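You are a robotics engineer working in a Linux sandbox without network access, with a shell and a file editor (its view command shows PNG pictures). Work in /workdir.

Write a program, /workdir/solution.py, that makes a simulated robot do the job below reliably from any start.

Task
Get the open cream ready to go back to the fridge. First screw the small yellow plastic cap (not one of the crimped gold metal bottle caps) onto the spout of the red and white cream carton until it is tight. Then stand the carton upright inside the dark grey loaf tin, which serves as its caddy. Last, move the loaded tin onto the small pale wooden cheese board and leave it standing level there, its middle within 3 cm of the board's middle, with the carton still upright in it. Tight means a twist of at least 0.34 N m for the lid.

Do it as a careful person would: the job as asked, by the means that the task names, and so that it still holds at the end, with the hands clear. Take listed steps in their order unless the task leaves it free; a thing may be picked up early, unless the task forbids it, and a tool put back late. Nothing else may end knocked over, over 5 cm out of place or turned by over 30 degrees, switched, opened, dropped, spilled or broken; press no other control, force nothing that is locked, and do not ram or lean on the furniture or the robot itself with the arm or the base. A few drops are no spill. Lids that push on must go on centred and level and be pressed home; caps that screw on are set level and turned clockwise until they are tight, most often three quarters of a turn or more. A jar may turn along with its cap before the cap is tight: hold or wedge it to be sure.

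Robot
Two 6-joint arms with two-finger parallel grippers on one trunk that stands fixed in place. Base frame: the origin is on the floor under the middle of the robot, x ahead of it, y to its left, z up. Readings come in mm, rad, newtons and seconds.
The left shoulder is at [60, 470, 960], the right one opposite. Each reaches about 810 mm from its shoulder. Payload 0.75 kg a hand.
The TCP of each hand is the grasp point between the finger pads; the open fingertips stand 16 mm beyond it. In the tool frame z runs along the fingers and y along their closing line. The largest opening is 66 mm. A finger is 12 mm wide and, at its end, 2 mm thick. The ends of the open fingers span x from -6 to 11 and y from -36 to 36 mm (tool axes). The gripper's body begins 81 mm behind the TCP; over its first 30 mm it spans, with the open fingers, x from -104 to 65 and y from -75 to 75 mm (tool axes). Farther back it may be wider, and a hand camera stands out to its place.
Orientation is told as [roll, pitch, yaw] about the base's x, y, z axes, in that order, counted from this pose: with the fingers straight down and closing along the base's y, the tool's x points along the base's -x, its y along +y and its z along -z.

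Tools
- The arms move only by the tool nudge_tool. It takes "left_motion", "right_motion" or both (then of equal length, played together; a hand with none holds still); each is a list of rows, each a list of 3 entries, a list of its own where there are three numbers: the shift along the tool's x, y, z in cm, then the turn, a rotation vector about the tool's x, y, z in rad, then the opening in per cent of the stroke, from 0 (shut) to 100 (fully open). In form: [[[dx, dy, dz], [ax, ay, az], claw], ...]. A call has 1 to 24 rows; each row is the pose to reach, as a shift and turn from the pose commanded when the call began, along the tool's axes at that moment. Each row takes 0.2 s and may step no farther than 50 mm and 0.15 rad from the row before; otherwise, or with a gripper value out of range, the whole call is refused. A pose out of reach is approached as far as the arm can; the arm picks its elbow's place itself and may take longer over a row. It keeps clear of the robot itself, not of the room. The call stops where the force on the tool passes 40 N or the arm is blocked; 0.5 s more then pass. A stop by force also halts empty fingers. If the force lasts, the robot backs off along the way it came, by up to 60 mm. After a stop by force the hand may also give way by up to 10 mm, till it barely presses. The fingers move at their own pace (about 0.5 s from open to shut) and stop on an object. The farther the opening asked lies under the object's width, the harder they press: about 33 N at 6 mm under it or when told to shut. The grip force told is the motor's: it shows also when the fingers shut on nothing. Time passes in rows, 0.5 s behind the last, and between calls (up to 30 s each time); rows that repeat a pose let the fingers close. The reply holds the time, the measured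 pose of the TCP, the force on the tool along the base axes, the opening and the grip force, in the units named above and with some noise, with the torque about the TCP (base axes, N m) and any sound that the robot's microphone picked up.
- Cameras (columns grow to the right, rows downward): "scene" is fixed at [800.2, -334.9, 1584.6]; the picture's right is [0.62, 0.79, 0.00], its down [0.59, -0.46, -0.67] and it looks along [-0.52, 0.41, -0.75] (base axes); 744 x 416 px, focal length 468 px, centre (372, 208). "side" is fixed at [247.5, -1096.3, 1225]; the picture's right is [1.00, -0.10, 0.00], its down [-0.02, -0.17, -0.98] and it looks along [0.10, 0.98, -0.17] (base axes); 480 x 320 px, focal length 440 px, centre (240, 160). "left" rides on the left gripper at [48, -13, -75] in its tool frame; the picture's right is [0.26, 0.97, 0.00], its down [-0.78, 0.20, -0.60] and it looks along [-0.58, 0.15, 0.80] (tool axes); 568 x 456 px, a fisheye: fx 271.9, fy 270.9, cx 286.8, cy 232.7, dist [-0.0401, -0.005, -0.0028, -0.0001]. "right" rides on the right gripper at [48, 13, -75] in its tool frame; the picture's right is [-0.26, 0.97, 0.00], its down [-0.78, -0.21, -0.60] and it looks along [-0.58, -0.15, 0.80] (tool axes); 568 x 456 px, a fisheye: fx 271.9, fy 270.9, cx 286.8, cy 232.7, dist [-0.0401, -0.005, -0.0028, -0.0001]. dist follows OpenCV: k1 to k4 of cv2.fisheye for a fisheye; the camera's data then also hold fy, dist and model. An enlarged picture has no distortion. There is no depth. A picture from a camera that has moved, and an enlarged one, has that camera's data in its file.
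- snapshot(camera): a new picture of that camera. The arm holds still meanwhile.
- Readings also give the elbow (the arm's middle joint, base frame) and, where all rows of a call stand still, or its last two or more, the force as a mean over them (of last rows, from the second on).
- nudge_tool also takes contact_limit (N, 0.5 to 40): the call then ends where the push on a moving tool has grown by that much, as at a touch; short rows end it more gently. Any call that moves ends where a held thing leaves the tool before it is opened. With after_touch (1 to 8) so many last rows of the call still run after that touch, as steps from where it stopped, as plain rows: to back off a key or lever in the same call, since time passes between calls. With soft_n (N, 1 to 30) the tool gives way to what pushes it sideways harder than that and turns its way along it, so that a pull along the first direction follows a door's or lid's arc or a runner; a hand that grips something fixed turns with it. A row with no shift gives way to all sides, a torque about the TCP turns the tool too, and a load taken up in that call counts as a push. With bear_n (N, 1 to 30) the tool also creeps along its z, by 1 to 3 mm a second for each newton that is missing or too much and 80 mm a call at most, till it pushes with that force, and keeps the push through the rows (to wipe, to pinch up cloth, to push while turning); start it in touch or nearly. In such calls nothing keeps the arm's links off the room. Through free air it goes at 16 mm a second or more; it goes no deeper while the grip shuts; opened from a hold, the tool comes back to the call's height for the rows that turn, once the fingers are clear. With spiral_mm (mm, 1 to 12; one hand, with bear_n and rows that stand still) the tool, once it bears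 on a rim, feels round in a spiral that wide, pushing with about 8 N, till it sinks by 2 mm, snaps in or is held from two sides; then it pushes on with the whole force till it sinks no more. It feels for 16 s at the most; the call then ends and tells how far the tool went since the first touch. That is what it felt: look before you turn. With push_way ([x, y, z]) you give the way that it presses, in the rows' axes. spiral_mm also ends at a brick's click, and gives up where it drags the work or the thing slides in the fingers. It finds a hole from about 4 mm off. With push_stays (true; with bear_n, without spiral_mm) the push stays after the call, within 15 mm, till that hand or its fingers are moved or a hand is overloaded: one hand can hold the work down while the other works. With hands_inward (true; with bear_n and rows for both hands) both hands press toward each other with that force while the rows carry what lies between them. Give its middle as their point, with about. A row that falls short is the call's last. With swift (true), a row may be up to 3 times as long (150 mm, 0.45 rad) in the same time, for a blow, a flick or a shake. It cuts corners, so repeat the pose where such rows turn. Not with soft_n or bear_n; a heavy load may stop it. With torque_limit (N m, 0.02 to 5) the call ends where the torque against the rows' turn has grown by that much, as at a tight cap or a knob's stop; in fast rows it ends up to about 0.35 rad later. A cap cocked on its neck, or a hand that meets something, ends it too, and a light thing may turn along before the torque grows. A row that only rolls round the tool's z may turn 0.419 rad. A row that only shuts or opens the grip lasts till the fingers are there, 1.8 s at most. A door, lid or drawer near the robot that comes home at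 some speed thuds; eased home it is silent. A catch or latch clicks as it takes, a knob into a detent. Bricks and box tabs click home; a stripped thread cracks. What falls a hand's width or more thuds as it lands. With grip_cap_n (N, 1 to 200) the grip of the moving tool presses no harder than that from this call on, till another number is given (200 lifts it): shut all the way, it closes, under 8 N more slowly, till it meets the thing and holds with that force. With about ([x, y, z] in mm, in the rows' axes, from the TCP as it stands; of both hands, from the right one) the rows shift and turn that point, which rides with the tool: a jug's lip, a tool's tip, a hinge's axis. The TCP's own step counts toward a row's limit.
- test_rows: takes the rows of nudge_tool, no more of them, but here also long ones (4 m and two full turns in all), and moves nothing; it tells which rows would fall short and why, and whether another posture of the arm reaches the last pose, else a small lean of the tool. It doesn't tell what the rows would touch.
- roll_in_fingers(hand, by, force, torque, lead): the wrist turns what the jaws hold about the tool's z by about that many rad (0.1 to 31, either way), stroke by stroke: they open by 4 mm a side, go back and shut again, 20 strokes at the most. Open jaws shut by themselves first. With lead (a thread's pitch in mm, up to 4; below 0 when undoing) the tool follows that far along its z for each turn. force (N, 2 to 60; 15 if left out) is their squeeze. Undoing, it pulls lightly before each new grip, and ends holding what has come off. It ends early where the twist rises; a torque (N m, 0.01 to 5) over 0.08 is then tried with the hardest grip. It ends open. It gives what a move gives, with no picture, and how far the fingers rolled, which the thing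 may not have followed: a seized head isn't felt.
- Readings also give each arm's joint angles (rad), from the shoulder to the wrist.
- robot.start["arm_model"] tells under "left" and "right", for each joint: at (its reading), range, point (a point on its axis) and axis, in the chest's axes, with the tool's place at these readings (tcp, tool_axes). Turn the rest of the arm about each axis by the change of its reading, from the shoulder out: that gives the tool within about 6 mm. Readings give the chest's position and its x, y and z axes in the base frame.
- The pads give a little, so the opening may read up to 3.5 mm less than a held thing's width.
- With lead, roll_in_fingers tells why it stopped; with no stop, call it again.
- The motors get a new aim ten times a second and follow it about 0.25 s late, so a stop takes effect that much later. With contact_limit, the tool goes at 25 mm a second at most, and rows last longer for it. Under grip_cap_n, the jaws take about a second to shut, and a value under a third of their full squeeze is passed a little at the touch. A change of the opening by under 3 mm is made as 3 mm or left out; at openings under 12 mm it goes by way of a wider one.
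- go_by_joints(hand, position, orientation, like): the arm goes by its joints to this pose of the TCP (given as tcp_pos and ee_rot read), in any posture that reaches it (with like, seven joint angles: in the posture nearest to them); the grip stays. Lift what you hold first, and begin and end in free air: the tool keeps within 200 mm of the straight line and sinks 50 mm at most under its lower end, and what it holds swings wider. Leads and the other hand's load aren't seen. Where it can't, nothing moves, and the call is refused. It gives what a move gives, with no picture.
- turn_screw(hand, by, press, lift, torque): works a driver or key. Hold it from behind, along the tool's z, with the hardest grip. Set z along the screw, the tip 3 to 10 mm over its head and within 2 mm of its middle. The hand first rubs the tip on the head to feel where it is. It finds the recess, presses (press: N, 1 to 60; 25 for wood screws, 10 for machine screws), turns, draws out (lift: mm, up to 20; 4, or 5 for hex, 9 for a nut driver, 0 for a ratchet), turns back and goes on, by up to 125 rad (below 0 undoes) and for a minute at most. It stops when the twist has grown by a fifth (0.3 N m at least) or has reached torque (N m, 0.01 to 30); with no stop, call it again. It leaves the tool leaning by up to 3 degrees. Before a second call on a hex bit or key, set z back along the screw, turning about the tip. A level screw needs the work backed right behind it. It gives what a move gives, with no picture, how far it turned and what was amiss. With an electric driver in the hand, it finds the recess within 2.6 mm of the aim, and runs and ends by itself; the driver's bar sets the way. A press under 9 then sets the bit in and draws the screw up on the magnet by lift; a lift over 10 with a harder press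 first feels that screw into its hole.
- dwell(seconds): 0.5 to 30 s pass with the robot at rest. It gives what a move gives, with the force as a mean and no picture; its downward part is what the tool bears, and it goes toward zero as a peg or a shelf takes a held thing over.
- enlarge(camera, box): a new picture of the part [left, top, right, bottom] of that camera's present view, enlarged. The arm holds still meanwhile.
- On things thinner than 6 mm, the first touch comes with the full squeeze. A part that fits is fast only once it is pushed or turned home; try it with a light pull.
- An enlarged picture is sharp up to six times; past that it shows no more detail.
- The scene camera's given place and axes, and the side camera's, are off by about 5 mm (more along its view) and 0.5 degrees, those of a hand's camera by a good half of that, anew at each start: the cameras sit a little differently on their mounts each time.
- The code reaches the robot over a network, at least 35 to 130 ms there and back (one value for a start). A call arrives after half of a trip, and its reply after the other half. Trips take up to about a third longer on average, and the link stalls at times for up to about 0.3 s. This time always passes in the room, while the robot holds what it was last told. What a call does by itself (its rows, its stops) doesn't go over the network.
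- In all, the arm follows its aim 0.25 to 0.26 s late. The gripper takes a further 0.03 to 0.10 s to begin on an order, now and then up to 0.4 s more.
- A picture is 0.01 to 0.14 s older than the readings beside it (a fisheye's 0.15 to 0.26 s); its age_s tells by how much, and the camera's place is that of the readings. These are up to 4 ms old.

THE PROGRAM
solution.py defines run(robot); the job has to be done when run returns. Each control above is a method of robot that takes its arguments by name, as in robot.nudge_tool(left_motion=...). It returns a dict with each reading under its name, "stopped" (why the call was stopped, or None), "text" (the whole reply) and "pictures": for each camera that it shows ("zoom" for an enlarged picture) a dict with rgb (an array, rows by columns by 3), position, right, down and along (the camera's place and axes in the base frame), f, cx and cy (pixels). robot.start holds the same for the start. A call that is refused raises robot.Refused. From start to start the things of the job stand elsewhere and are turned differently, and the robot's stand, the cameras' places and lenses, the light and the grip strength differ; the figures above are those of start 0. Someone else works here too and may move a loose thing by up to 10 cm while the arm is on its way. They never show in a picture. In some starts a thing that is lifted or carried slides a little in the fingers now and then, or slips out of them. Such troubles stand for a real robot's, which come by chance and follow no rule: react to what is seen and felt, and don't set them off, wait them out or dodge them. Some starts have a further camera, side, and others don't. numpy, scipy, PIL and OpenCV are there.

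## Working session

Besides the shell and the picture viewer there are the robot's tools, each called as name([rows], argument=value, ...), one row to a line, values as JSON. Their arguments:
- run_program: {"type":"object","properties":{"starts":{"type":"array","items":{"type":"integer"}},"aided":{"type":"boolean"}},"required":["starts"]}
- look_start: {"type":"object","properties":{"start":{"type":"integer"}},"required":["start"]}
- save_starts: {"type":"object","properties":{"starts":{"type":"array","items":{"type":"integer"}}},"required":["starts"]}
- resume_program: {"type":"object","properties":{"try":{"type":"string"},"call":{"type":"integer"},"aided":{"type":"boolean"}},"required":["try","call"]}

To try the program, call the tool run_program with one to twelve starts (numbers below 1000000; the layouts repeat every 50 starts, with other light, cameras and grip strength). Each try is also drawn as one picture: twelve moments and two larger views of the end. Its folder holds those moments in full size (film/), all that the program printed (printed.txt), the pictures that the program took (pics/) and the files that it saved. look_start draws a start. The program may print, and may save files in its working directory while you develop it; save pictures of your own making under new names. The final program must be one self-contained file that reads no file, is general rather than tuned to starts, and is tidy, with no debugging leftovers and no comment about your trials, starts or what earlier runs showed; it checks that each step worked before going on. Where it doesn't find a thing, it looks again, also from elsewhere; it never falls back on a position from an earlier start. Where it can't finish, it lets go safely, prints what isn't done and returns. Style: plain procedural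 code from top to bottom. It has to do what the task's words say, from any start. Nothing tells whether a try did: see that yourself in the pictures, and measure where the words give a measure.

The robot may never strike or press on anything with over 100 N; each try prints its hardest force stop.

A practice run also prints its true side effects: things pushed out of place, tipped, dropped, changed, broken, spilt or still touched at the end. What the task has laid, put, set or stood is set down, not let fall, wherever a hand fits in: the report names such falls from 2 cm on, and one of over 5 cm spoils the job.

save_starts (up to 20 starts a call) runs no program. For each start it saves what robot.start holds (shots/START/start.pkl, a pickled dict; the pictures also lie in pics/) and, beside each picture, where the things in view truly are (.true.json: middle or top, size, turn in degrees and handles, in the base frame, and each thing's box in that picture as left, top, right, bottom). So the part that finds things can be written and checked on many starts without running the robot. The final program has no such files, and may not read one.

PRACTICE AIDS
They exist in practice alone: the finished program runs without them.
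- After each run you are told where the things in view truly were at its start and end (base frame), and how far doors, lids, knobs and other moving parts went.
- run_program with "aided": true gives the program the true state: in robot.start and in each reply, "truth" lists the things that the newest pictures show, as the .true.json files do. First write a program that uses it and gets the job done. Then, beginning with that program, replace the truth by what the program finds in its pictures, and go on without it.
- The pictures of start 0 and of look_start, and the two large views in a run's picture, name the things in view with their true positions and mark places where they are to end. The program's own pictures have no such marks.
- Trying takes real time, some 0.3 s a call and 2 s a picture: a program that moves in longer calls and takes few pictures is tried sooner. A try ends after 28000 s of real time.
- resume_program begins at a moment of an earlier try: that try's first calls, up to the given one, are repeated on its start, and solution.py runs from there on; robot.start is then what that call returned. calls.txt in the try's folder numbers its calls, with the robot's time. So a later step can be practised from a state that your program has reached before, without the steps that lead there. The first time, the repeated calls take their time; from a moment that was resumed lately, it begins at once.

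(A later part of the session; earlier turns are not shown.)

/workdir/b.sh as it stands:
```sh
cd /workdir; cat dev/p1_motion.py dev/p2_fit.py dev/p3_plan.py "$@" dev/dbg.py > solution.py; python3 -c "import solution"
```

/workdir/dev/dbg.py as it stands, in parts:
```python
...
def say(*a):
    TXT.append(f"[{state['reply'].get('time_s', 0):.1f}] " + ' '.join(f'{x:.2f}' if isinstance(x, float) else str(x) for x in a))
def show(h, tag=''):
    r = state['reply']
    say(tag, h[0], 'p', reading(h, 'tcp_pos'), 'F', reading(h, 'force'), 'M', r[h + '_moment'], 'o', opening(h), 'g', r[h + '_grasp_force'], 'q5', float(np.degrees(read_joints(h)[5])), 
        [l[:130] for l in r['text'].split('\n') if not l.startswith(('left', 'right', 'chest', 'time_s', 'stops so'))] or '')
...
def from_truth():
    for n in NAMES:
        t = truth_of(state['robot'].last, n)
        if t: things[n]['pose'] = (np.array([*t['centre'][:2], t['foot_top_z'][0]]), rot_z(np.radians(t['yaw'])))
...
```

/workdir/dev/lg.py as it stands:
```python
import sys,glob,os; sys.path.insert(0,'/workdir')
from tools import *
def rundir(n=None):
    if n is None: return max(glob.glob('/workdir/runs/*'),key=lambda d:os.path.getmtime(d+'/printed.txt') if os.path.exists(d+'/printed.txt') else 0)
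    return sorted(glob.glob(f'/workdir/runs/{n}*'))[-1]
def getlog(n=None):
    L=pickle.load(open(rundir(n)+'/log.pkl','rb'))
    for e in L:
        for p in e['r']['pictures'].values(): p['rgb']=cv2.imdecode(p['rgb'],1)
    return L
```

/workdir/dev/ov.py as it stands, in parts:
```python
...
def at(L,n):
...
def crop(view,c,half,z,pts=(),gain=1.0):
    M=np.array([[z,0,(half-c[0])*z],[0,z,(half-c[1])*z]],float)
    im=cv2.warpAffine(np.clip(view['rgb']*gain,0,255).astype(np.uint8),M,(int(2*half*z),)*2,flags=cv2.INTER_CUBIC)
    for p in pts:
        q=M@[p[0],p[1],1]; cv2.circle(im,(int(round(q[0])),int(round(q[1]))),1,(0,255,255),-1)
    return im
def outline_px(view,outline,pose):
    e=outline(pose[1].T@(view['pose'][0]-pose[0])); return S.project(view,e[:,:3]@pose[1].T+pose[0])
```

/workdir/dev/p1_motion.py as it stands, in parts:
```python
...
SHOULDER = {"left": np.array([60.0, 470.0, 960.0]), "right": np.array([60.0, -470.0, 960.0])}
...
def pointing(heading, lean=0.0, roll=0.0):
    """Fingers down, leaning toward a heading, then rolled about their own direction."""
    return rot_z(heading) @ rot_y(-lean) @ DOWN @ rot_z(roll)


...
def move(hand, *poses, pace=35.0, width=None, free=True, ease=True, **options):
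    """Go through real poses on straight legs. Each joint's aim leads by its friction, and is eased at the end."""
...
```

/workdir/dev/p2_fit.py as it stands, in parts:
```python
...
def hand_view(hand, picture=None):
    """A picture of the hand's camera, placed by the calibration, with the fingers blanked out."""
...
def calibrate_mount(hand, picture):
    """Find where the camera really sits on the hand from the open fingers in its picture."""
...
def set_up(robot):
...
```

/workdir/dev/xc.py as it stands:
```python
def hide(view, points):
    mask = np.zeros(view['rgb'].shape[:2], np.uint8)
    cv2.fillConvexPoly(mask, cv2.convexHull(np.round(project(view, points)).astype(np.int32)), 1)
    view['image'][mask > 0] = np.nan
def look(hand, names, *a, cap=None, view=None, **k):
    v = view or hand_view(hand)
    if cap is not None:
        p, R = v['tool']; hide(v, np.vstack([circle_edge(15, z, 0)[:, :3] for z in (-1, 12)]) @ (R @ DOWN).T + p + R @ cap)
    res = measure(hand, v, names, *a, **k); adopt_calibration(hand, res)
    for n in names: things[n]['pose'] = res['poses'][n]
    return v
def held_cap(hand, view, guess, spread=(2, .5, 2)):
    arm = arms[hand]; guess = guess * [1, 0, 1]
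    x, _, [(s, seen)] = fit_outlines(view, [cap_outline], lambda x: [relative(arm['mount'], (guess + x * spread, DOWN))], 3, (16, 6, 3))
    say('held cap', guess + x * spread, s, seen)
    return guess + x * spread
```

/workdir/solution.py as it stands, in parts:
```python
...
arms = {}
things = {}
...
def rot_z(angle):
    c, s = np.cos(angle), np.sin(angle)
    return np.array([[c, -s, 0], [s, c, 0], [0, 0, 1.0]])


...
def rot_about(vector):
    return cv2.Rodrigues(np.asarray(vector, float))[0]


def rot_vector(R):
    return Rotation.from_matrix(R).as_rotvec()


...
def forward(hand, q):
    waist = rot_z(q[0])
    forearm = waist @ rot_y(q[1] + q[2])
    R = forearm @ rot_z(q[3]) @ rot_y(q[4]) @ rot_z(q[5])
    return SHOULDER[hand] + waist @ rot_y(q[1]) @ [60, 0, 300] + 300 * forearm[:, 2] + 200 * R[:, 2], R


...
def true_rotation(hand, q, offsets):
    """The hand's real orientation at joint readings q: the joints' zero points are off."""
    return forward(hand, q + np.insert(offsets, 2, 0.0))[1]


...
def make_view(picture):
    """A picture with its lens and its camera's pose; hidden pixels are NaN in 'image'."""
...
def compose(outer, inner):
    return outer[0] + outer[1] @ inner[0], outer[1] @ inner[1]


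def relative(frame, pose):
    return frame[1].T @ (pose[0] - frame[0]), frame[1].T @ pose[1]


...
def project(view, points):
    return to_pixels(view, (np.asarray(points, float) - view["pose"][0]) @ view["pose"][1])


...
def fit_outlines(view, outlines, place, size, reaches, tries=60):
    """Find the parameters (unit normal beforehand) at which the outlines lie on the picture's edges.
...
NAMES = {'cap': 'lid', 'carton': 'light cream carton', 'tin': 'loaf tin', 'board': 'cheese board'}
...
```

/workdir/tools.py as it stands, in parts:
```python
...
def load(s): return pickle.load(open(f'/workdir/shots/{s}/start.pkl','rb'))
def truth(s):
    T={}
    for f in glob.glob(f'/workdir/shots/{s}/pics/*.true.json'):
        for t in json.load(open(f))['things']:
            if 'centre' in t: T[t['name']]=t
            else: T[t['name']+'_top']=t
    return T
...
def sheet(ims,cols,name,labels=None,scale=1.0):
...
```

View /workdir/v/a.jpg

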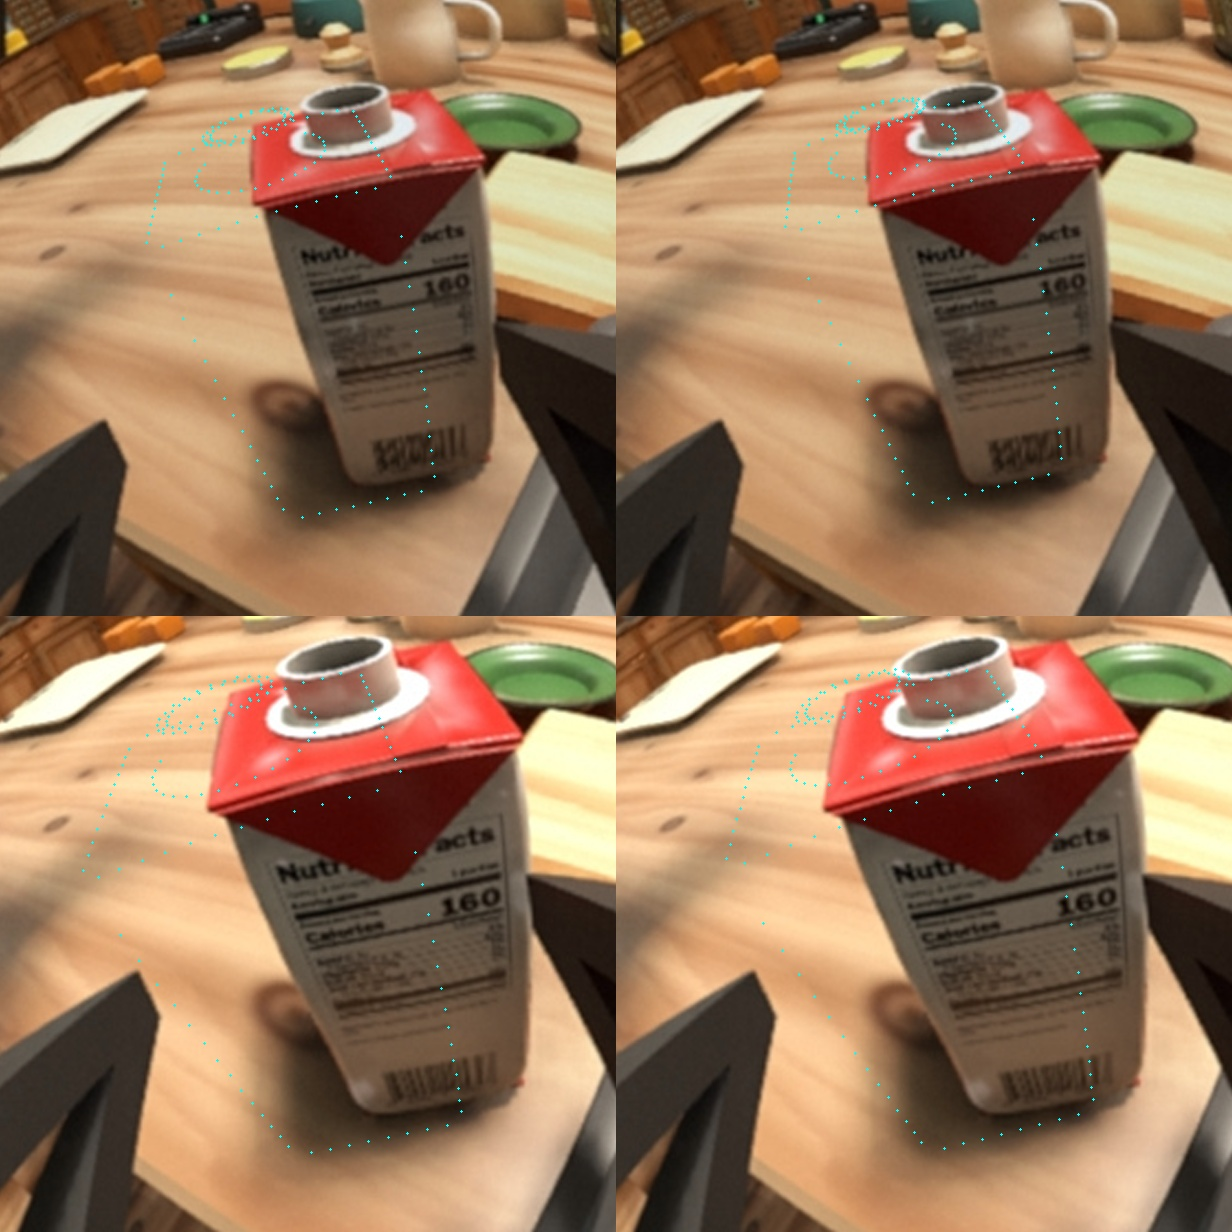

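```bash
cd /workdir && cat > dev/t3.py <<'EOF'
import sys; sys.path.insert(0,'dev')
from ov import *
from solution import *
L=getlog('016'); ims=[]
T={'carton':(np.array([393,64,860.]),rot_z(np.radians(-143))),'tin':(np.array([347,-123,860.]),rot_z(np.pi/2)),'board':(np.array([525,-10,860.]),rot_z(np.pi/2))}
for n,names,d0 in ((2,['tin','board'],[0,0,0]),(16,['carton','tin','board'],[-10,14,0]),(18,['carton','tin','board'],[-10,14,0])):
    h,v=at(L,n); q=v['joints']; p,R=forward(h,q)
    def tool(x): return (p+d0+5*x[:3], rot_about(0.04*x[3:])@R)
    x,cov,qual=fit_outlines(v,[things[k]['outline'] for k in names],lambda x:[relative(compose(tool(x),arms[h]['mount']),T[k]) for k in names],6,(40,14,5,3,3),400)
    print(n,'q',np.degrees(q),'dp',d0+5*x[:3],'drot',np.degrees(.04*x[3:]),'model',np.degrees(rot_vector(true_rotation(h,q,[e for e in L if e['n']==4][0]['arms'][h]['offsets'])@R.T)),np.array(qual)[:,0])
    v['pose']=compose(tool(x),arms[h]['mount'])
    ims.append(crop(v,(284,228),284,1.2,np.vstack([outline_px(v,things[k]['outline'],T[k]) for k in names])))
    e=[e for e in L if e['n']==n-1][0]; print(e['r'][h+'_joint angles'], e['r'][h+'_tcp_pos'], p)
sheet(ims,3,'a.jpg')
EOF
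python3 dev/t3.py
```

```text
2 q [46.31 13.96 69.67  1.15 85.39 -5.14] dp [1.18 4.86 3.58] drot [ 0.41 -2.35 -0.46] model [ 0.38 -2.01 -0.37] [0.69 0.68]
[0.806, 0.248, 0.0, 1.21, 0.019, 1.492, -0.091] [380.9, -129.5, 1073.9] [ 379.57 -129.67 1073.66]
16 q [  73.8    17.47  109.01 -102.36   36.64  -58.34] dp [-18.21  13.3    1.08] drot [0.57 0.01 3.31] model [ 0.29 -0.31  1.5 ] [0.44 0.46 0.39]
[1.29, 0.312, 0.0, 1.892, -1.785, 0.641, -1.021] [320.2, 11.5, 975.3] [320.62   9.03 974.92]
18 q [  69.56   22.4   103.84 -106.41   33.14  -56.33] dp [-20.33  13.17   0.62] drot [0.29 0.04 2.04] model [ 0.18 -0.31  1.49] [0.52 0.45 0.46]
[1.218, 0.398, 0.0, 1.803, -1.852, 0.581, -0.988] [354.7, 25.3, 963.1] [355.62  22.89 963.03]
```

View /workdir/v/a.jpg

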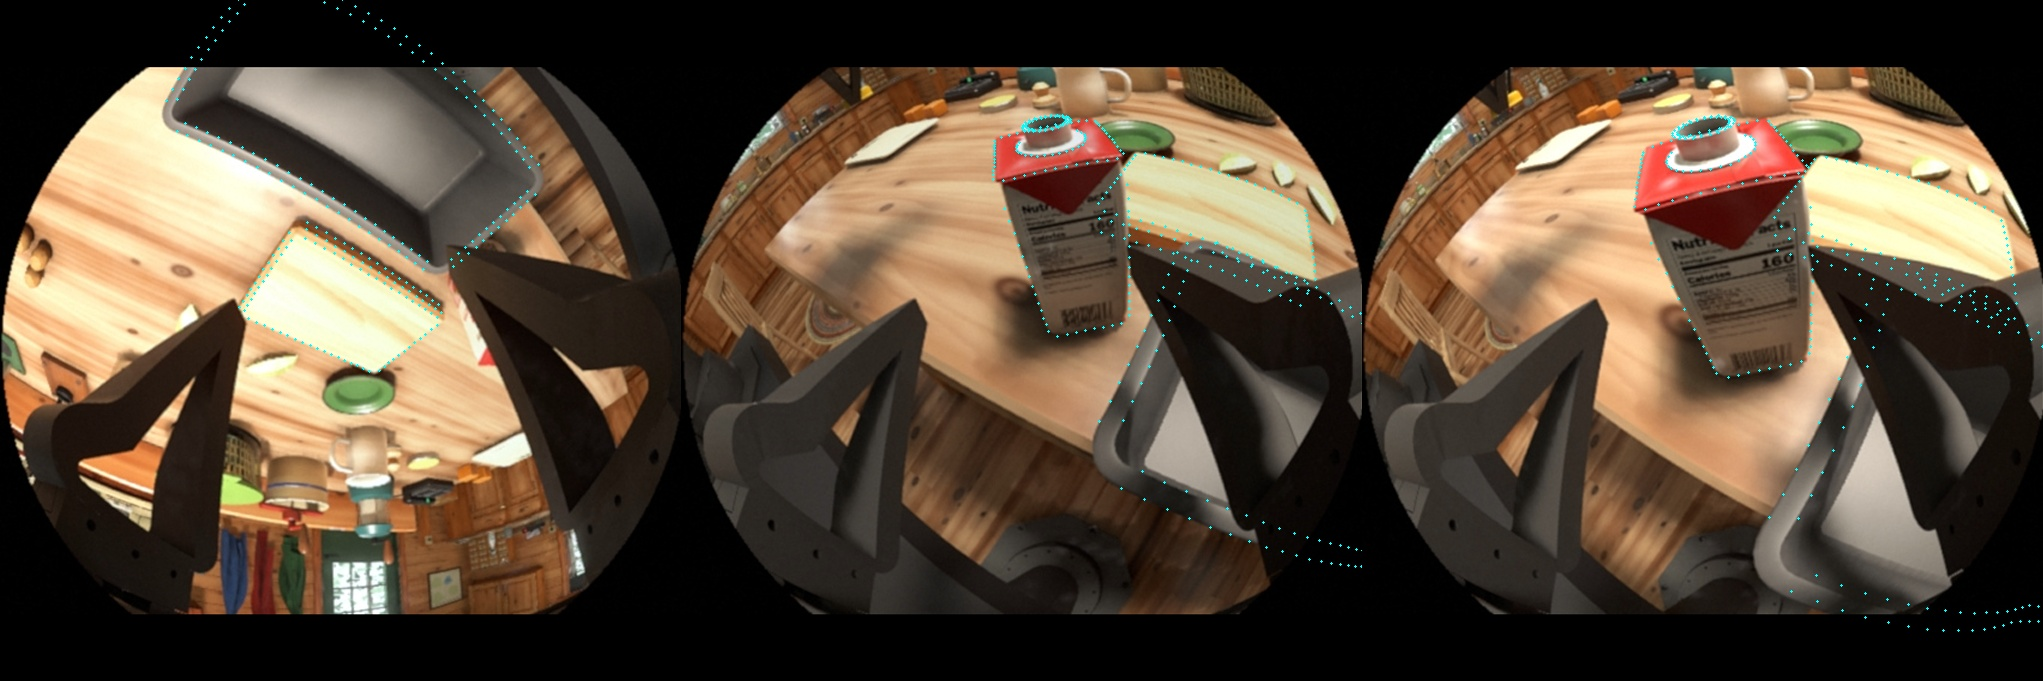

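```bash
cd /workdir && cat > dev/x9.py <<'EOF'
def run(robot):
    set_up(robot)
    for k in SHOULDER: calibrate_mount(k, robot.start['pictures'][k])
    from_truth()
    def tour(h, items):
        for p, a in items:
            try: st = move(h, (np.array(p, float), pointing(*a)), pace=45)
            except Trouble as e: say('skip', p, a); continue
            show(h); hand_view(h)
    move('left', (np.array([300, 330, 1100.]), pointing(-0.5, 0.1)), pace=45)
    tour('right', [([380, -130, 1080], (0.9, 0.2)), ([440, -100, 1060], (0.8, 0.5)), ([330, -120, 1080], (0.6, 0.0, -1.5)), ([330, -150, 1080], (0.6, 0.3, -3.0)),
                   ([330, -100, 1100], (0.4, 1.2, np.pi)), ([330, 0, 1100], (0.7, 1.2, np.pi)), ([330, -140, 1080], (0.1, 1.2, np.pi)), ([330, -150, 1080], (0.6, 0.3, -3.0)), ([400, -100, 1080], (1.5, 0.5)), ([300, -330, 1100], (0.5, 0.1))])
    tour('left', [([380, 130, 1080], (-1.2,)), ([440, 100, 1080], (-0.8, 0.5)), ([330, 120, 1080], (-0.6, 0.0, 1.5)), ([330, 150, 1080], (-0.6, 0.3, 3.0)),
                   ([330, 100, 1100], (-0.4, 1.2, np.pi)), ([330, 140, 1080], (-0.1, 1.2, np.pi)), ([330, 150, 1080], (-0.6, 0.3, 3.0)), ([400, 100, 1080], (-1.5, 0.5)), ([450, 150, 1080], (0, 0.6))])
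EOF
sh b.sh dev/xc.py dev/x9.py
```

```text
(no output)
```

run_program(starts=[12,0,5], aided=true)

```text
start 12: the program ran to its end; ended at 63 s after 39 calls; force stops 0; side effects: none; picture: runs/017_start12/film.png
truly, at the start (base frame, mm): light cream carton middle [393.0, 64.0, 926.0], turned -143.0 degrees; loaf tin top [347.0, -123.0, 864.0], turned 90.0 degrees; loaf tin middle [347.0, -123.0, 895.0], turned 90.0 degrees; cheese board middle [525.0, -10.0, 872.0], turned 90.0 degrees; lid middle [420.0, 250.0, 865.0], turned 90.0 degrees; butter dish middle [650.0, 110.0, 872.0], turned 90.0 degrees
truly, at the end (base frame, mm): light cream carton middle [393.0, 64.0, 926.0], turned -143.0 degrees; loaf tin top [347.0, -123.0, 864.0], turned 90.0 degrees; loaf tin middle [347.0, -123.0, 895.0], turned 90.0 degrees; cheese board middle [525.0, -10.0, 872.0], turned 90.0 degrees; lid middle [420.0, 250.0, 865.0], turned 90.0 degrees; butter dish middle [650.0, 110.0, 872.0], turned 90.0 degrees; endive leaf middle [670.0, -28.0, 865.0], turned 148.0 degrees; cream jug middle [780.0, 207.0, 910.0], turned 90.0 degrees; endive leaf middle [700.0, -95.0, 865.0], turned 170.0 degrees; walnut middle [635.0, -445.0, 875.0], turned 90.0 degrees; endive leaf middle [665.0, -150.0, 865.0], turned -166.0 degrees; walnut middle [650.0, -402.0, 875.0], turned 140.0 degrees

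start 0: the program ran to its end; ended at 64 s after 39 calls; force stops 0; side effects: none; picture: runs/017_start0/film.png
truly, at the start (base frame, mm): light cream carton middle [491.0, 131.0, 926.0], turned 67.0 degrees; loaf tin top [359.0, -64.0, 864.0], turned 90.0 degrees; loaf tin middle [359.0, -64.0, 895.0], turned 90.0 degrees; cheese board middle [525.0, -41.0, 872.0], turned 90.0 degrees; lid middle [420.0, 219.0, 865.0], turned 90.0 degrees; butter dish middle [650.0, 79.0, 872.0], turned 90.0 degrees
truly, at the end (base frame, mm): light cream carton middle [491.0, 131.0, 926.0], turned 67.0 degrees; loaf tin top [359.0, -64.0, 864.0], turned 90.0 degrees; loaf tin middle [359.0, -64.0, 895.0], turned 90.0 degrees; cheese board middle [525.0, -41.0, 872.0], turned 90.0 degrees; lid middle [420.0, 219.0, 865.0], turned 90.0 degrees; butter dish middle [650.0, 79.0, 872.0], turned 90.0 degrees; endive leaf middle [670.0, -59.0, 865.0], turned 148.0 degrees; cream jug middle [780.0, 176.0, 910.0], turned 90.0 degrees; walnut middle [635.0, -445.0, 875.0], turned 90.0 degrees; walnut middle [650.0, -402.0, 875.0], turned 140.0 degrees; endive leaf middle [700.0, -126.0, 865.0], turned 170.0 degrees; endive leaf middle [665.0, -181.0, 865.0], turned -166.0 degrees

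start 5: the program ran to its end; ended at 61 s after 39 calls; force stops 0; side effects: none; picture: runs/017_start5/film.png
truly, at the start (base frame, mm): light cream carton middle [354.0, 127.0, 926.0], turned 84.0 degrees; loaf tin top [403.0, -257.0, 864.0], turned 90.0 degrees; loaf tin middle [403.0, -257.0, 895.0], turned 90.0 degrees; cheese board middle [554.0, -90.0, 872.0], turned 90.0 degrees; lid middle [449.0, 170.0, 865.0], turned 90.0 degrees
truly, at the end (base frame, mm): light cream carton middle [354.0, 127.0, 926.0], turned 84.0 degrees; loaf tin top [403.0, -257.0, 864.0], turned 90.0 degrees; loaf tin middle [403.0, -257.0, 895.0], turned 90.0 degrees; cheese board middle [554.0, -90.0, 872.0], turned 90.0 degrees; lid middle [449.0, 170.0, 865.0], turned 90.0 degrees; butter dish middle [679.0, 30.0, 872.0], turned 90.0 degrees; cream jug middle [809.0, 127.0, 910.0], turned 90.0 degrees; endive leaf middle [699.0, -108.0, 865.0], turned 148.0 degrees; walnut middle [635.0, -445.0, 875.0], turned 90.0 degrees; walnut middle [650.0, -402.0, 875.0], turned 140.0 degrees; wax applicator middle [810.0, 330.0, 887.0], turned 90.0 degrees
```

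```bash
cd /workdir && cat > dev/t4.py <<'EOF'
import sys; sys.path.insert(0,'dev')
from ov import *
from solution import *
import pickle
out={}
for s in (12,0,5):
    L=getlog(f'017_start{s}'); TT=truth(s)
    T={n:(np.array([*TT[NAMES[n]]['centre'][:2],860.]),rot_z(np.radians(TT[NAMES[n]]['yaw']))) for n in NAMES}
    for i,e in enumerate(L):
        if e['name']!='snapshot': continue
        h,v=at(L,e['n']); q=v['joints']; p,R=forward(h,q); names=['carton','tin','board','cap']
        best=None
        for trial in range(3):
            x0=np.zeros(6) if trial==0 else np.random.default_rng(trial).normal(size=6)*.8
            def tool(x): return (p+9*(x+x0)[:3], rot_about(0.04*(x+x0)[3:])@R)
            x,cov,qual=fit_outlines(v,[things[k]['outline'] for k in names],lambda x:[relative(compose(tool(x),arms[h]['mount']),T[k]) for k in names],6,(44,20,8,4,3),300)
            sc=sum(a*b for a,b in qual[:3])
            if best is None or sc>best[0]: best=(sc,x+x0,cov,qual)
        sc,x,cov,qual=best; D=np.array([9]*3+[.04]*3)
        out.setdefault((s,h),[]).append(dict(q=q,jr=np.delete(L[i-1]['r'][h+'_joint angles'],2),tcp=L[i-1]['r'][h+'_tcp_pos'],p=p,R=R,d=x*D,cov=cov*D*D[:,None],sc=sc))
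        print(s,h[0],'q',np.round(np.degrees(q)).astype(int),'dp',np.round(9*x[:3],1),'drot',np.round(np.degrees(.04*x[3:]),1),'%.2f'%sc,'tcp-cam',np.round(L[i-1]['r'][h+'_tcp_pos']-p,1))
pickle.dump(out,open('v/cal.pkl','wb'))
EOF
python3 dev/t4.py
```

```text
12 r q [46 14 69  1 86 -5] dp [1.5 4.9 3.4] drot [ 0.3 -2.4 -0.5] 1.15 tcp-cam [ 1.1 -0.  -0.1]
12 r q [44 14 75  1 62 -2] dp [-0.1  3.7  3.1] drot [ 0.7 -2.4  0.1] 1.12 tcp-cam [ 1.2 -0.1  0.1]
12 r q [ 53  17  63   0 100 -68] dp [2.3 6.9 3.8] drot [ 0.2 -2.3 -0.5] 1.21 tcp-cam [2.  1.8 0.2]
12 r q [  52    0   88   -5   75 -154] dp [-0.1  8.3  6. ] drot [ 0.2 -2.4 -0.1] 1.50 tcp-cam [-0.1  2.5  0.2]
12 r q [ 71  -7 115 -78  46 -85] dp [-11.7  14.3   7. ] drot [ 0.6 -0.5  2.6] 1.23 tcp-cam [-0.5  2.7  0. ]
12 r q [ 70   4 102 -74  29 -96] dp [-15.7  13.9   4.5] drot [ 0.2 -0.8  2.6] 0.75 tcp-cam [-0.5  2.4  0.2]
12 r q [ 75  -3 115 -76  63 -75] dp [-9.7 16.7  6.5] drot [ 0.8 -0.8  2.7] 1.00 tcp-cam [0.1 2.5 0. ]
12 r q [  52    0   88   -6   76 -154] dp [-0.   8.1  5.9] drot [ 0.3 -2.4 -0. ] 1.50 tcp-cam [-0.1  2.5  0.1]
12 r q [ 39  14  72  21  74 -49] dp [1.6 5.6 1. ] drot [-0.7 -1.9 -0.8] 1.35 tcp-cam [ 1.8  0.8 -0.3]
12 r q [ 31 -20 102   0  91   2] dp [ 1.2 13.5  8.8] drot [-2.2 -2.4 -1.5] 0.50 tcp-cam [ 0.6 -0.4 -0. ]
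12 l q [-47  24  53   0 104  22] dp [ 0.6  1.1 -0.7] drot [ 1.3 -0.4  2.7] 1.24 tcp-cam [-0.1 -0.   0.3]
12 l q [-44  16  71  -1  65   2] dp [-0.7  1.2 -1.4] drot [0.4 0.6 2.1] 1.58 tcp-cam [-0.1  0.   0.2]
12 l q [-52  18  62   0 100  68] dp [ 0.7  1.6 -0.4] drot [ 1.5 -0.6  2.5] 1.23 tcp-cam [-0.5  0.2 -0.1]
12 l q [-52   0  88   5  76 153] dp [ 1.3  1.6 -0.3] drot [ 0.4 -0.6  2.3] 1.72 tcp-cam [-0.  -0.2  0.1]
12 l q [-72  -6 114  77  46  85] dp [-0.3 -1.4  0.9] drot [-1.8 -0.3  0.9] 1.41 tcp-cam [-0.2  0.2  0.1]
12 l q [-75  -3 115  76  64  76] dp [-1.1 -2.6  2.5] drot [-1.3 -1.5  0.1] 0.90 tcp-cam [-0.6  0.2 -0.1]
12 l q [-52   0  87   5  76 153] dp [ 1.4  1.7 -0.3] drot [ 0.5 -0.5  2.3] 1.78 tcp-cam [ 0.2  0.6 -0. ]
12 l q [-39  14  72 -22  74  49] dp [-0.2  2.  -3.2] drot [1.2 0.9 2. ] 1.61 tcp-cam [ 0.1  0.1 -0.2]
12 l q [-49  12  76  27  69 -54] dp [-10.4  -0.4  -7. ] drot [-3.1  9.2  2.2] 0.22 tcp-cam [-0.1  0.1  0.3]
0 r q [46 14 69  1 86 -5] dp [-3.4  2.1  5.4] drot [ 2.7  1.4 -1.6] 1.38 tcp-cam [-0.6 -1.1  0.1]
0 r q [44 15 75  1 62 -3] dp [-2.6  1.1  4.9] drot [ 2.9  1.4 -1.9] 1.21 tcp-cam [-0.8 -1.1 -0.2]
0 r q [ 52  18  62   0 100 -68] dp [-2.3  0.6  4.4] drot [ 2.4  1.5 -1.5] 1.38 tcp-cam [ 0.1 -2.6  0. ]
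0 r q [  53    1   87   -5   76 -153] dp [-1.1  1.9  6.4] drot [ 2.4  1.3 -1.7] 1.34 tcp-cam [ 1.7 -2.   0.5]
0 r q [ 72  -6 114 -77  46 -85] dp [-4.  -5.5 -2.4] drot [ 1.7  3.2 -0.6] 1.18 tcp-cam [ 0.7 -2.6  0.6]
0 r q [ 70   5 101 -74  29 -96] dp [-2.9 -4.1 -0.2] drot [ 0.8  3.4 -0.4] 0.94 tcp-cam [ 1.2 -2.4  0. ]
0 r q [ 75  -3 114 -76  64 -75] dp [-4.6 -6.1 -4.1] drot [ 1.7  3.2 -0.8] 1.30 tcp-cam [ 0.3 -2.6  0.8]
0 r q [  52    1   87   -5   76 -153] dp [-1.6  1.9  6.2] drot [ 2.5  1.2 -1.7] 1.33 tcp-cam [ 1.9 -1.9  0.4]
0 r q [ 40  15  71  21  75 -48] dp [-0.1 -1.2  7.4] drot [ 2.6  1.6 -2.1] 1.62 tcp-cam [-0.6 -2.  -0.5]
0 r q [ 30 -19 102   0  91   2] dp [ 9.7  9.9 -1. ] drot [ 2.7  0.6 -1. ] 0.36 tcp-cam [-0.7 -0.6  0.4]
0 l q [-47  25  52   0 104  22] dp [ 1.  -3.2 -0.3] drot [-0.8 -1.5  1. ] 1.15 tcp-cam [0.  0.5 0.1]
0 l q [-44  16  71  -1  65   2] dp [-0.8 -2.2  1.7] drot [-1.1 -1.2  0.9] 1.46 tcp-cam [ 0.1  0.1 -0.1]
0 l q [-52  18  63   0 100  68] dp [-0.  -3.6  0.6] drot [-1.1 -1.2  1. ] 1.31 tcp-cam [ 0.4 -0.3 -0.2]
0 l q [-53   0  88   5  76 153] dp [-1.3 -3.5  2.9] drot [-1.3 -1.   0.8] 1.24 tcp-cam [-0.  -0.6 -0.2]
0 l q [-72  -6 114  77  46  86] dp [-5.1 -3.6  0.6] drot [-1.3  1.1 -1.7] 1.04 tcp-cam [-0.5 -0.2 -0.1]
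0 l q [-75  -3 115  76  64  76] dp [-5.5 -4.3  0.8] drot [-2.   0.8 -1.8] 0.99 tcp-cam [-0.3 -0.7  0.1]
0 l q [-52   0  87   5  76 154] dp [-1.2 -3.6  2.6] drot [-1.4 -1.   0.8] 1.25 tcp-cam [ 0.1 -0.5 -0.1]
0 l q [-39  15  72 -21  75  49] dp [ 0.8 -1.2  0.7] drot [-0.9 -0.8  1.6] 1.57 tcp-cam [ 0.4  0.2 -0.1]
0 l q [-49  12  77  27  69 -54] dp [-3.4 -4.   2.5] drot [-1.2 -1.3 -0.2] 0.73 tcp-cam [-0.2  0.3  0.1]
5 r q [46 14 69  1 86 -5] dp [-1.1  2.7  1.9] drot [ 0.4  0.1 -0.3] 0.85 tcp-cam [ 0.7 -0.6 -0.7]
5 r q [44 15 75  1 62 -2] dp [0.7 2.7 8.3] drot [-0.2  1.2 -1.1] 0.81 tcp-cam [ 0.8 -0.6 -0.6]
5 r q [ 53  17  63   0 100 -68] dp [0.3 2.3 4.3] drot [0.4 0.4 0.1] 1.12 tcp-cam [ 1.8 -0.3 -0.2]
5 r q [  52    0   88   -5   76 -153] dp [-0.3  3.5  3.2] drot [0.7 0.3 0. ] 1.26 tcp-cam [1.8 1.3 0.2]
5 r q [ 72  -6 114 -77  46 -85] dp [0.7 2.2 1.4] drot [-0.3  1.3  0.1] 0.62 tcp-cam [1.3 0.9 0.8]
5 r q [ 70   4 102 -75  29 -95] dp [-0.9 -7.6  3.6] drot [1.1 1.4 0. ] 0.38 tcp-cam [1.1 1.1 0.7]
5 r q [ 75  -4 115 -76  64 -75] dp [ 1.6  1.6 -0.2] drot [ 0.   1.5 -0.1] 0.76 tcp-cam [1.2 0.8 0.7]
5 r q [  52    0   88   -5   76 -153] dp [-0.5  3.5  2.9] drot [0.8 0.3 0. ] 1.25 tcp-cam [1.8 1.4 0. ]
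5 r q [ 40  15  71  21  75 -49] dp [1.5 0.5 3.3] drot [ 0.7  0.4 -0.3] 0.83 tcp-cam [ 1.5 -0.9 -0.8]
5 r q [ 30 -19 102   0  91   2] dp [12.2 -8.7 -8.4] drot [2.8 0.4 1.4] 0.64 tcp-cam [ 0.2 -0.8 -0.2]
5 l q [-47  24  53   0 104  22] dp [6.6 8.7 0.3] drot [ 6.3 -1.4  5.6] 1.20 tcp-cam [ 0.2 -0.1 -0.1]
5 l q [-44  16  71  -1  65   2] dp [ 4.3  5.9 -7.7] drot [4.5 0.5 4. ] 0.76 tcp-cam [ 0.3  0.  -0. ]
5 l q [-52  17  63   0  99  68] dp [ 8.7  9.9 -0.7] drot [ 5.9 -2.   5.1] 0.89 tcp-cam [-0.1 -0.2  0. ]
5 l q [-52   0  88   5  75 153] dp [10.2  9.5 -3.8] drot [ 4.6 -0.9  4.5] 0.97 tcp-cam [ 0.1 -0.3 -0.4]
5 l q [-72  -6 114  77  46  85] dp [ 9.1 -2.9 10.4] drot [-2.1 -3.   1.7] 1.16 tcp-cam [-0.4  0.2  0.1]
5 l q [-75  -3 115  76  64  76] dp [  6.6  -6.7 -11.3] drot [-0.7  6.3 -6. ] 0.45 tcp-cam [-0.3 -0.2 -0.4]
5 l q [-52   0  87   5  76 154] dp [10.3  9.2 -3.7] drot [ 4.5 -1.   4.4] 0.99 tcp-cam [-0.5  0.1 -0.3]
5 l q [-39  15  72 -21  74  49] dp [  2.1   7.3 -12.2] drot [6.  1.8 3. ] 1.55 tcp-cam [0.1 0.1 0.2]
5 l q [-49  12  77  27  69 -54] dp [-11.7  18.9  -9.6] drot [-1.4  4.8  0.3] 0.14 tcp-cam [0.  0.1 0.1]
```

```bash
cd /workdir && cat > dev/t5.py <<'EOF'
import sys; sys.path.insert(0,'dev')
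from ov import *
from solution import *
import pickle
out=pickle.load(open('v/cal.pkl','rb'))
def J6(h,q):
    p,R=forward(h,q); J=[]
    for e in np.eye(6):
        p2,R2=forward(h,q+1e-4*e); J.append(np.r_[p2-p,rot_vector(R2@R.T)]/1e-4)
    return np.array(J).T
for model in ('joints','joints+base','joints+tool','joints+base+tool'):
  print(model)
  for (s,h),rows in out.items():
    rows=[r for r in rows if r['sc']>0.88]; A=[];b=[];W=[]
    for r in rows:
        J=J6(h,r['q'])*np.radians(1)
        if 'base' in model: J=np.hstack([J,np.vstack([np.eye(3),np.zeros((3,3))])])
        if 'tool' in model: J=np.hstack([J,np.vstack([r['R'],np.zeros((3,3))])])
        C=4*r['cov']+np.diag([.7]*3+[.003]*3)**2; w=np.linalg.inv(np.linalg.cholesky(C))
        A.append(J); b.append(r['d']); W.append(w)
    AA=np.vstack([w@a for w,a in zip(W,A)]+[np.eye(A[0].shape[1])/np.r_[[4]*6,[10]*(A[0].shape[1]-6)]]); bb=np.concatenate([w@x for w,x in zip(W,b)]+[np.zeros(A[0].shape[1])])
    x=np.linalg.lstsq(AA,bb,rcond=None)[0]; res=np.array([y-a@x for a,y in zip(A,b)])
    print(' ',s,h[0],len(rows),np.round(x,1),'chi %.1f'%np.sqrt(np.mean((AA@x-bb)**2)),'rms',np.round(res[:,:3].std(0),1),np.round(np.degrees(res[:,3:].std(0)),1))
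EOF
python3 dev/t5.py
```

```text
joints
  12 r 8 [ 1.3 -0.4  0.3 -2.  -1.9  1.5] chi 1.1 rms [1.5 2.3 1.4] [0.4 0.2 0.3]
  12 l 8 [-0.3  0.1 -0.   1.3  0.4 -2.7] chi 0.6 rms [0.4 0.4 0.6] [0.2 0.2 0.2]
  0 r 9 [-0.6 -1.5  1.6  2.3 -1.7  1.4] chi 1.3 rms [1.8 1.1 1.8] [0.4 0.2 0.2]
  0 l 8 [-0.4 -0.7  1.   0.4 -1.9 -1.4] chi 0.8 rms [0.9 0.7 1.3] [0.2 0.2 0.1]
  5 r 3 [-0.   0.2 -0.9  0.7  0.3 -0. ] chi 0.4 rms [0.5 0.4 0.9] [0.2 0.  0. ]
  5 l 6 [-0.8  1.6 -1.6  5.2  3.1 -5. ] chi 1.4 rms [1.2 1.2 2.4] [0.2 0.1 0.2]
joints+base
  12 r 8 [ 0.6  1.3 -1.  -1.9 -2.1  0.9 -8.3 -1.7  6.6] chi 0.6 rms [0.8 1.2 1. ] [0.3 0.1 0.2]
  12 l 8 [-0.3  0.1  0.1  1.3  0.4 -2.6 -0.4 -0.6  0.4] chi 0.6 rms [0.5 0.4 0.6] [0.2 0.2 0.2]
  0 r 9 [-0.8  0.4  0.2  2.5 -1.7  1.1 -4.6 -4.8  8.7] chi 1.0 rms [1.3 1.1 0.8] [0.3 0.2 0.1]
  0 l 8 [-0.1  0.3 -0.   0.3 -1.9 -1.1 -4.8  2.2  1.7] chi 0.6 rms [1.1 0.7 0.7] [0.2 0.2 0.1]
  5 r 3 [ 0.8 -0.3 -0.3  0.5  0.3  0.8  6.1 -1.2 -0.2] chi 0.3 rms [0.7 0.5 0.5] [0.1 0.1 0. ]
  5 l 6 [-1.5  0.1  0.5  5.3  2.9 -5.8 10.3 -3.3  1.4] chi 0.5 rms [0.5 0.4 0.8] [0.1 0.1 0.1]
joints+tool
  12 r 8 [ 1.2  0.2 -0.1 -1.9 -1.6  1.4  0.4 -1.4 -3.7] chi 0.6 rms [0.5 1.2 1.1] [0.3 0.3 0.1]
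  12 l 8 [-0.3  0.4 -0.2  1.3  0.4 -2.7  0.3 -0.8 -1.4] chi 0.5 rms [0.4 0.3 0.6] [0.2 0.2 0.2]
  0 r 9 [-0.7 -0.3  0.6  2.4 -1.4  1.3  1.7  2.  -6.4] chi 0.6 rms [0.7 1.1 1.1] [0.3 0.2 0. ]
  0 l 8 [-0.4 -0.7  1.   0.4 -1.8 -1.4  0.6  0.9 -0.6] chi 0.6 rms [0.9 0.5 1.2] [0.2 0.2 0.1]
  5 r 3 [-0.  -0.  -0.6  0.7  0.3 -0.   1.  -1.1  0.5] chi 0.2 rms [0.1 0.4 0.9] [0.2 0.  0. ]
  5 l 6 [-0.7  2.  -1.9  5.2  3.1 -5.  -0.5 -1.7 -1.4] chi 1.2 rms [1.1 0.7 2.4] [0.2 0.1 0.2]
joints+base+tool
  12 r 8 [ 0.8  0.6 -0.5 -1.9 -1.8  1.  -4.9  0.5  2.5  0.4 -1.1 -2.3] chi 0.5 rms [0.4 0.9 0.9] [0.3 0.2 0.1]
  12 l 8 [-0.3  0.3 -0.2  1.3  0.5 -2.6 -0.1 -1.1 -1.8  0.4 -0.8 -2.1] chi 0.4 rms [0.4 0.3 0.5] [0.2 0.2 0.2]
  0 r 9 [-0.9  0.9 -0.2  2.6 -1.6  1.1 -4.4 -4.1  6.9  1.4  2.4 -3.7] chi 0.4 rms [0.6 0.8 0.3] [0.3 0.2 0.1]
  0 l 8 [-0.2  0.   0.1  0.4 -1.8 -1.1 -3.9  1.4  0.3  0.1  0.6 -0.7] chi 0.5 rms [1.1 0.7 0.8] [0.2 0.2 0.1]
  5 r 3 [ 0.3 -0.5 -0.   0.6  0.2  0.3  3.6  0.7 -0.1  1.1 -0.9  0.5] chi 0.2 rms [0.2 0.3 0.5] [0.1 0.1 0. ]
  5 l 6 [-1.5 -0.1  0.7  5.3  2.9 -5.8 10.8 -4.5  0.6  0.7 -0.3 -0.7] chi 0.5 rms [0.2 0.3 0.7] [0.1 0.1 0.1]
```

```bash
cd /workdir && cat > dev/t6.py <<'EOF'
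import sys; sys.path.insert(0,'dev')
from ov import *
from solution import *
ims=[]
X,Y=np.meshgrid(np.arange(230,760,2.5),np.arange(-420,450,2.5),indexing='ij')
for s in range(20):
    v=make_view(load(s)['pictures']['scene'])
    u=project(v,np.stack([X,Y,0*X+885],-1)).astype(np.float32)
    ims.append(cv2.remap(v['rgb'],u,None,cv2.INTER_LINEAR)); print(s,np.round(v['pose'][0]),int(v['focal'][0]),end='; ')
sheet(ims,5,'a.jpg',list(range(20)))
EOF
python3 dev/t6.py
```

```text
0 [ 800. -335. 1585.] 468; 1 [  25.  918. 1605.] 503; 2 [ 807.  431. 1469.] 571; 3 [ 563.  864. 1711.] 558; 4 [ 670. -476. 1658.] 480; 5 [ 504.  584. 2017.] 571; 6 [ 490. -442. 1660.] 515; 7 [ 545.  602. 1494.] 571; 8 [ 677. -596. 2078.] 571; 9 [ 872.  190. 1663.] 543; 10 [-237.  597. 1883.] 571; 11 [ 652. -418. 1660.] 442; 12 [ 603.  818. 1771.] 571; 13 [  18.  908. 1650.] 466; 14 [1166. -136. 1817.] 571; 15 [ 988. -658. 1698.] 571; 16 [ 535. -412. 1633.] 469; 17 [  18.  662. 1862.] 400; 18 [ -43.  775. 1762.] 435; 19 [ 839.  603. 1801.] 571; 
```

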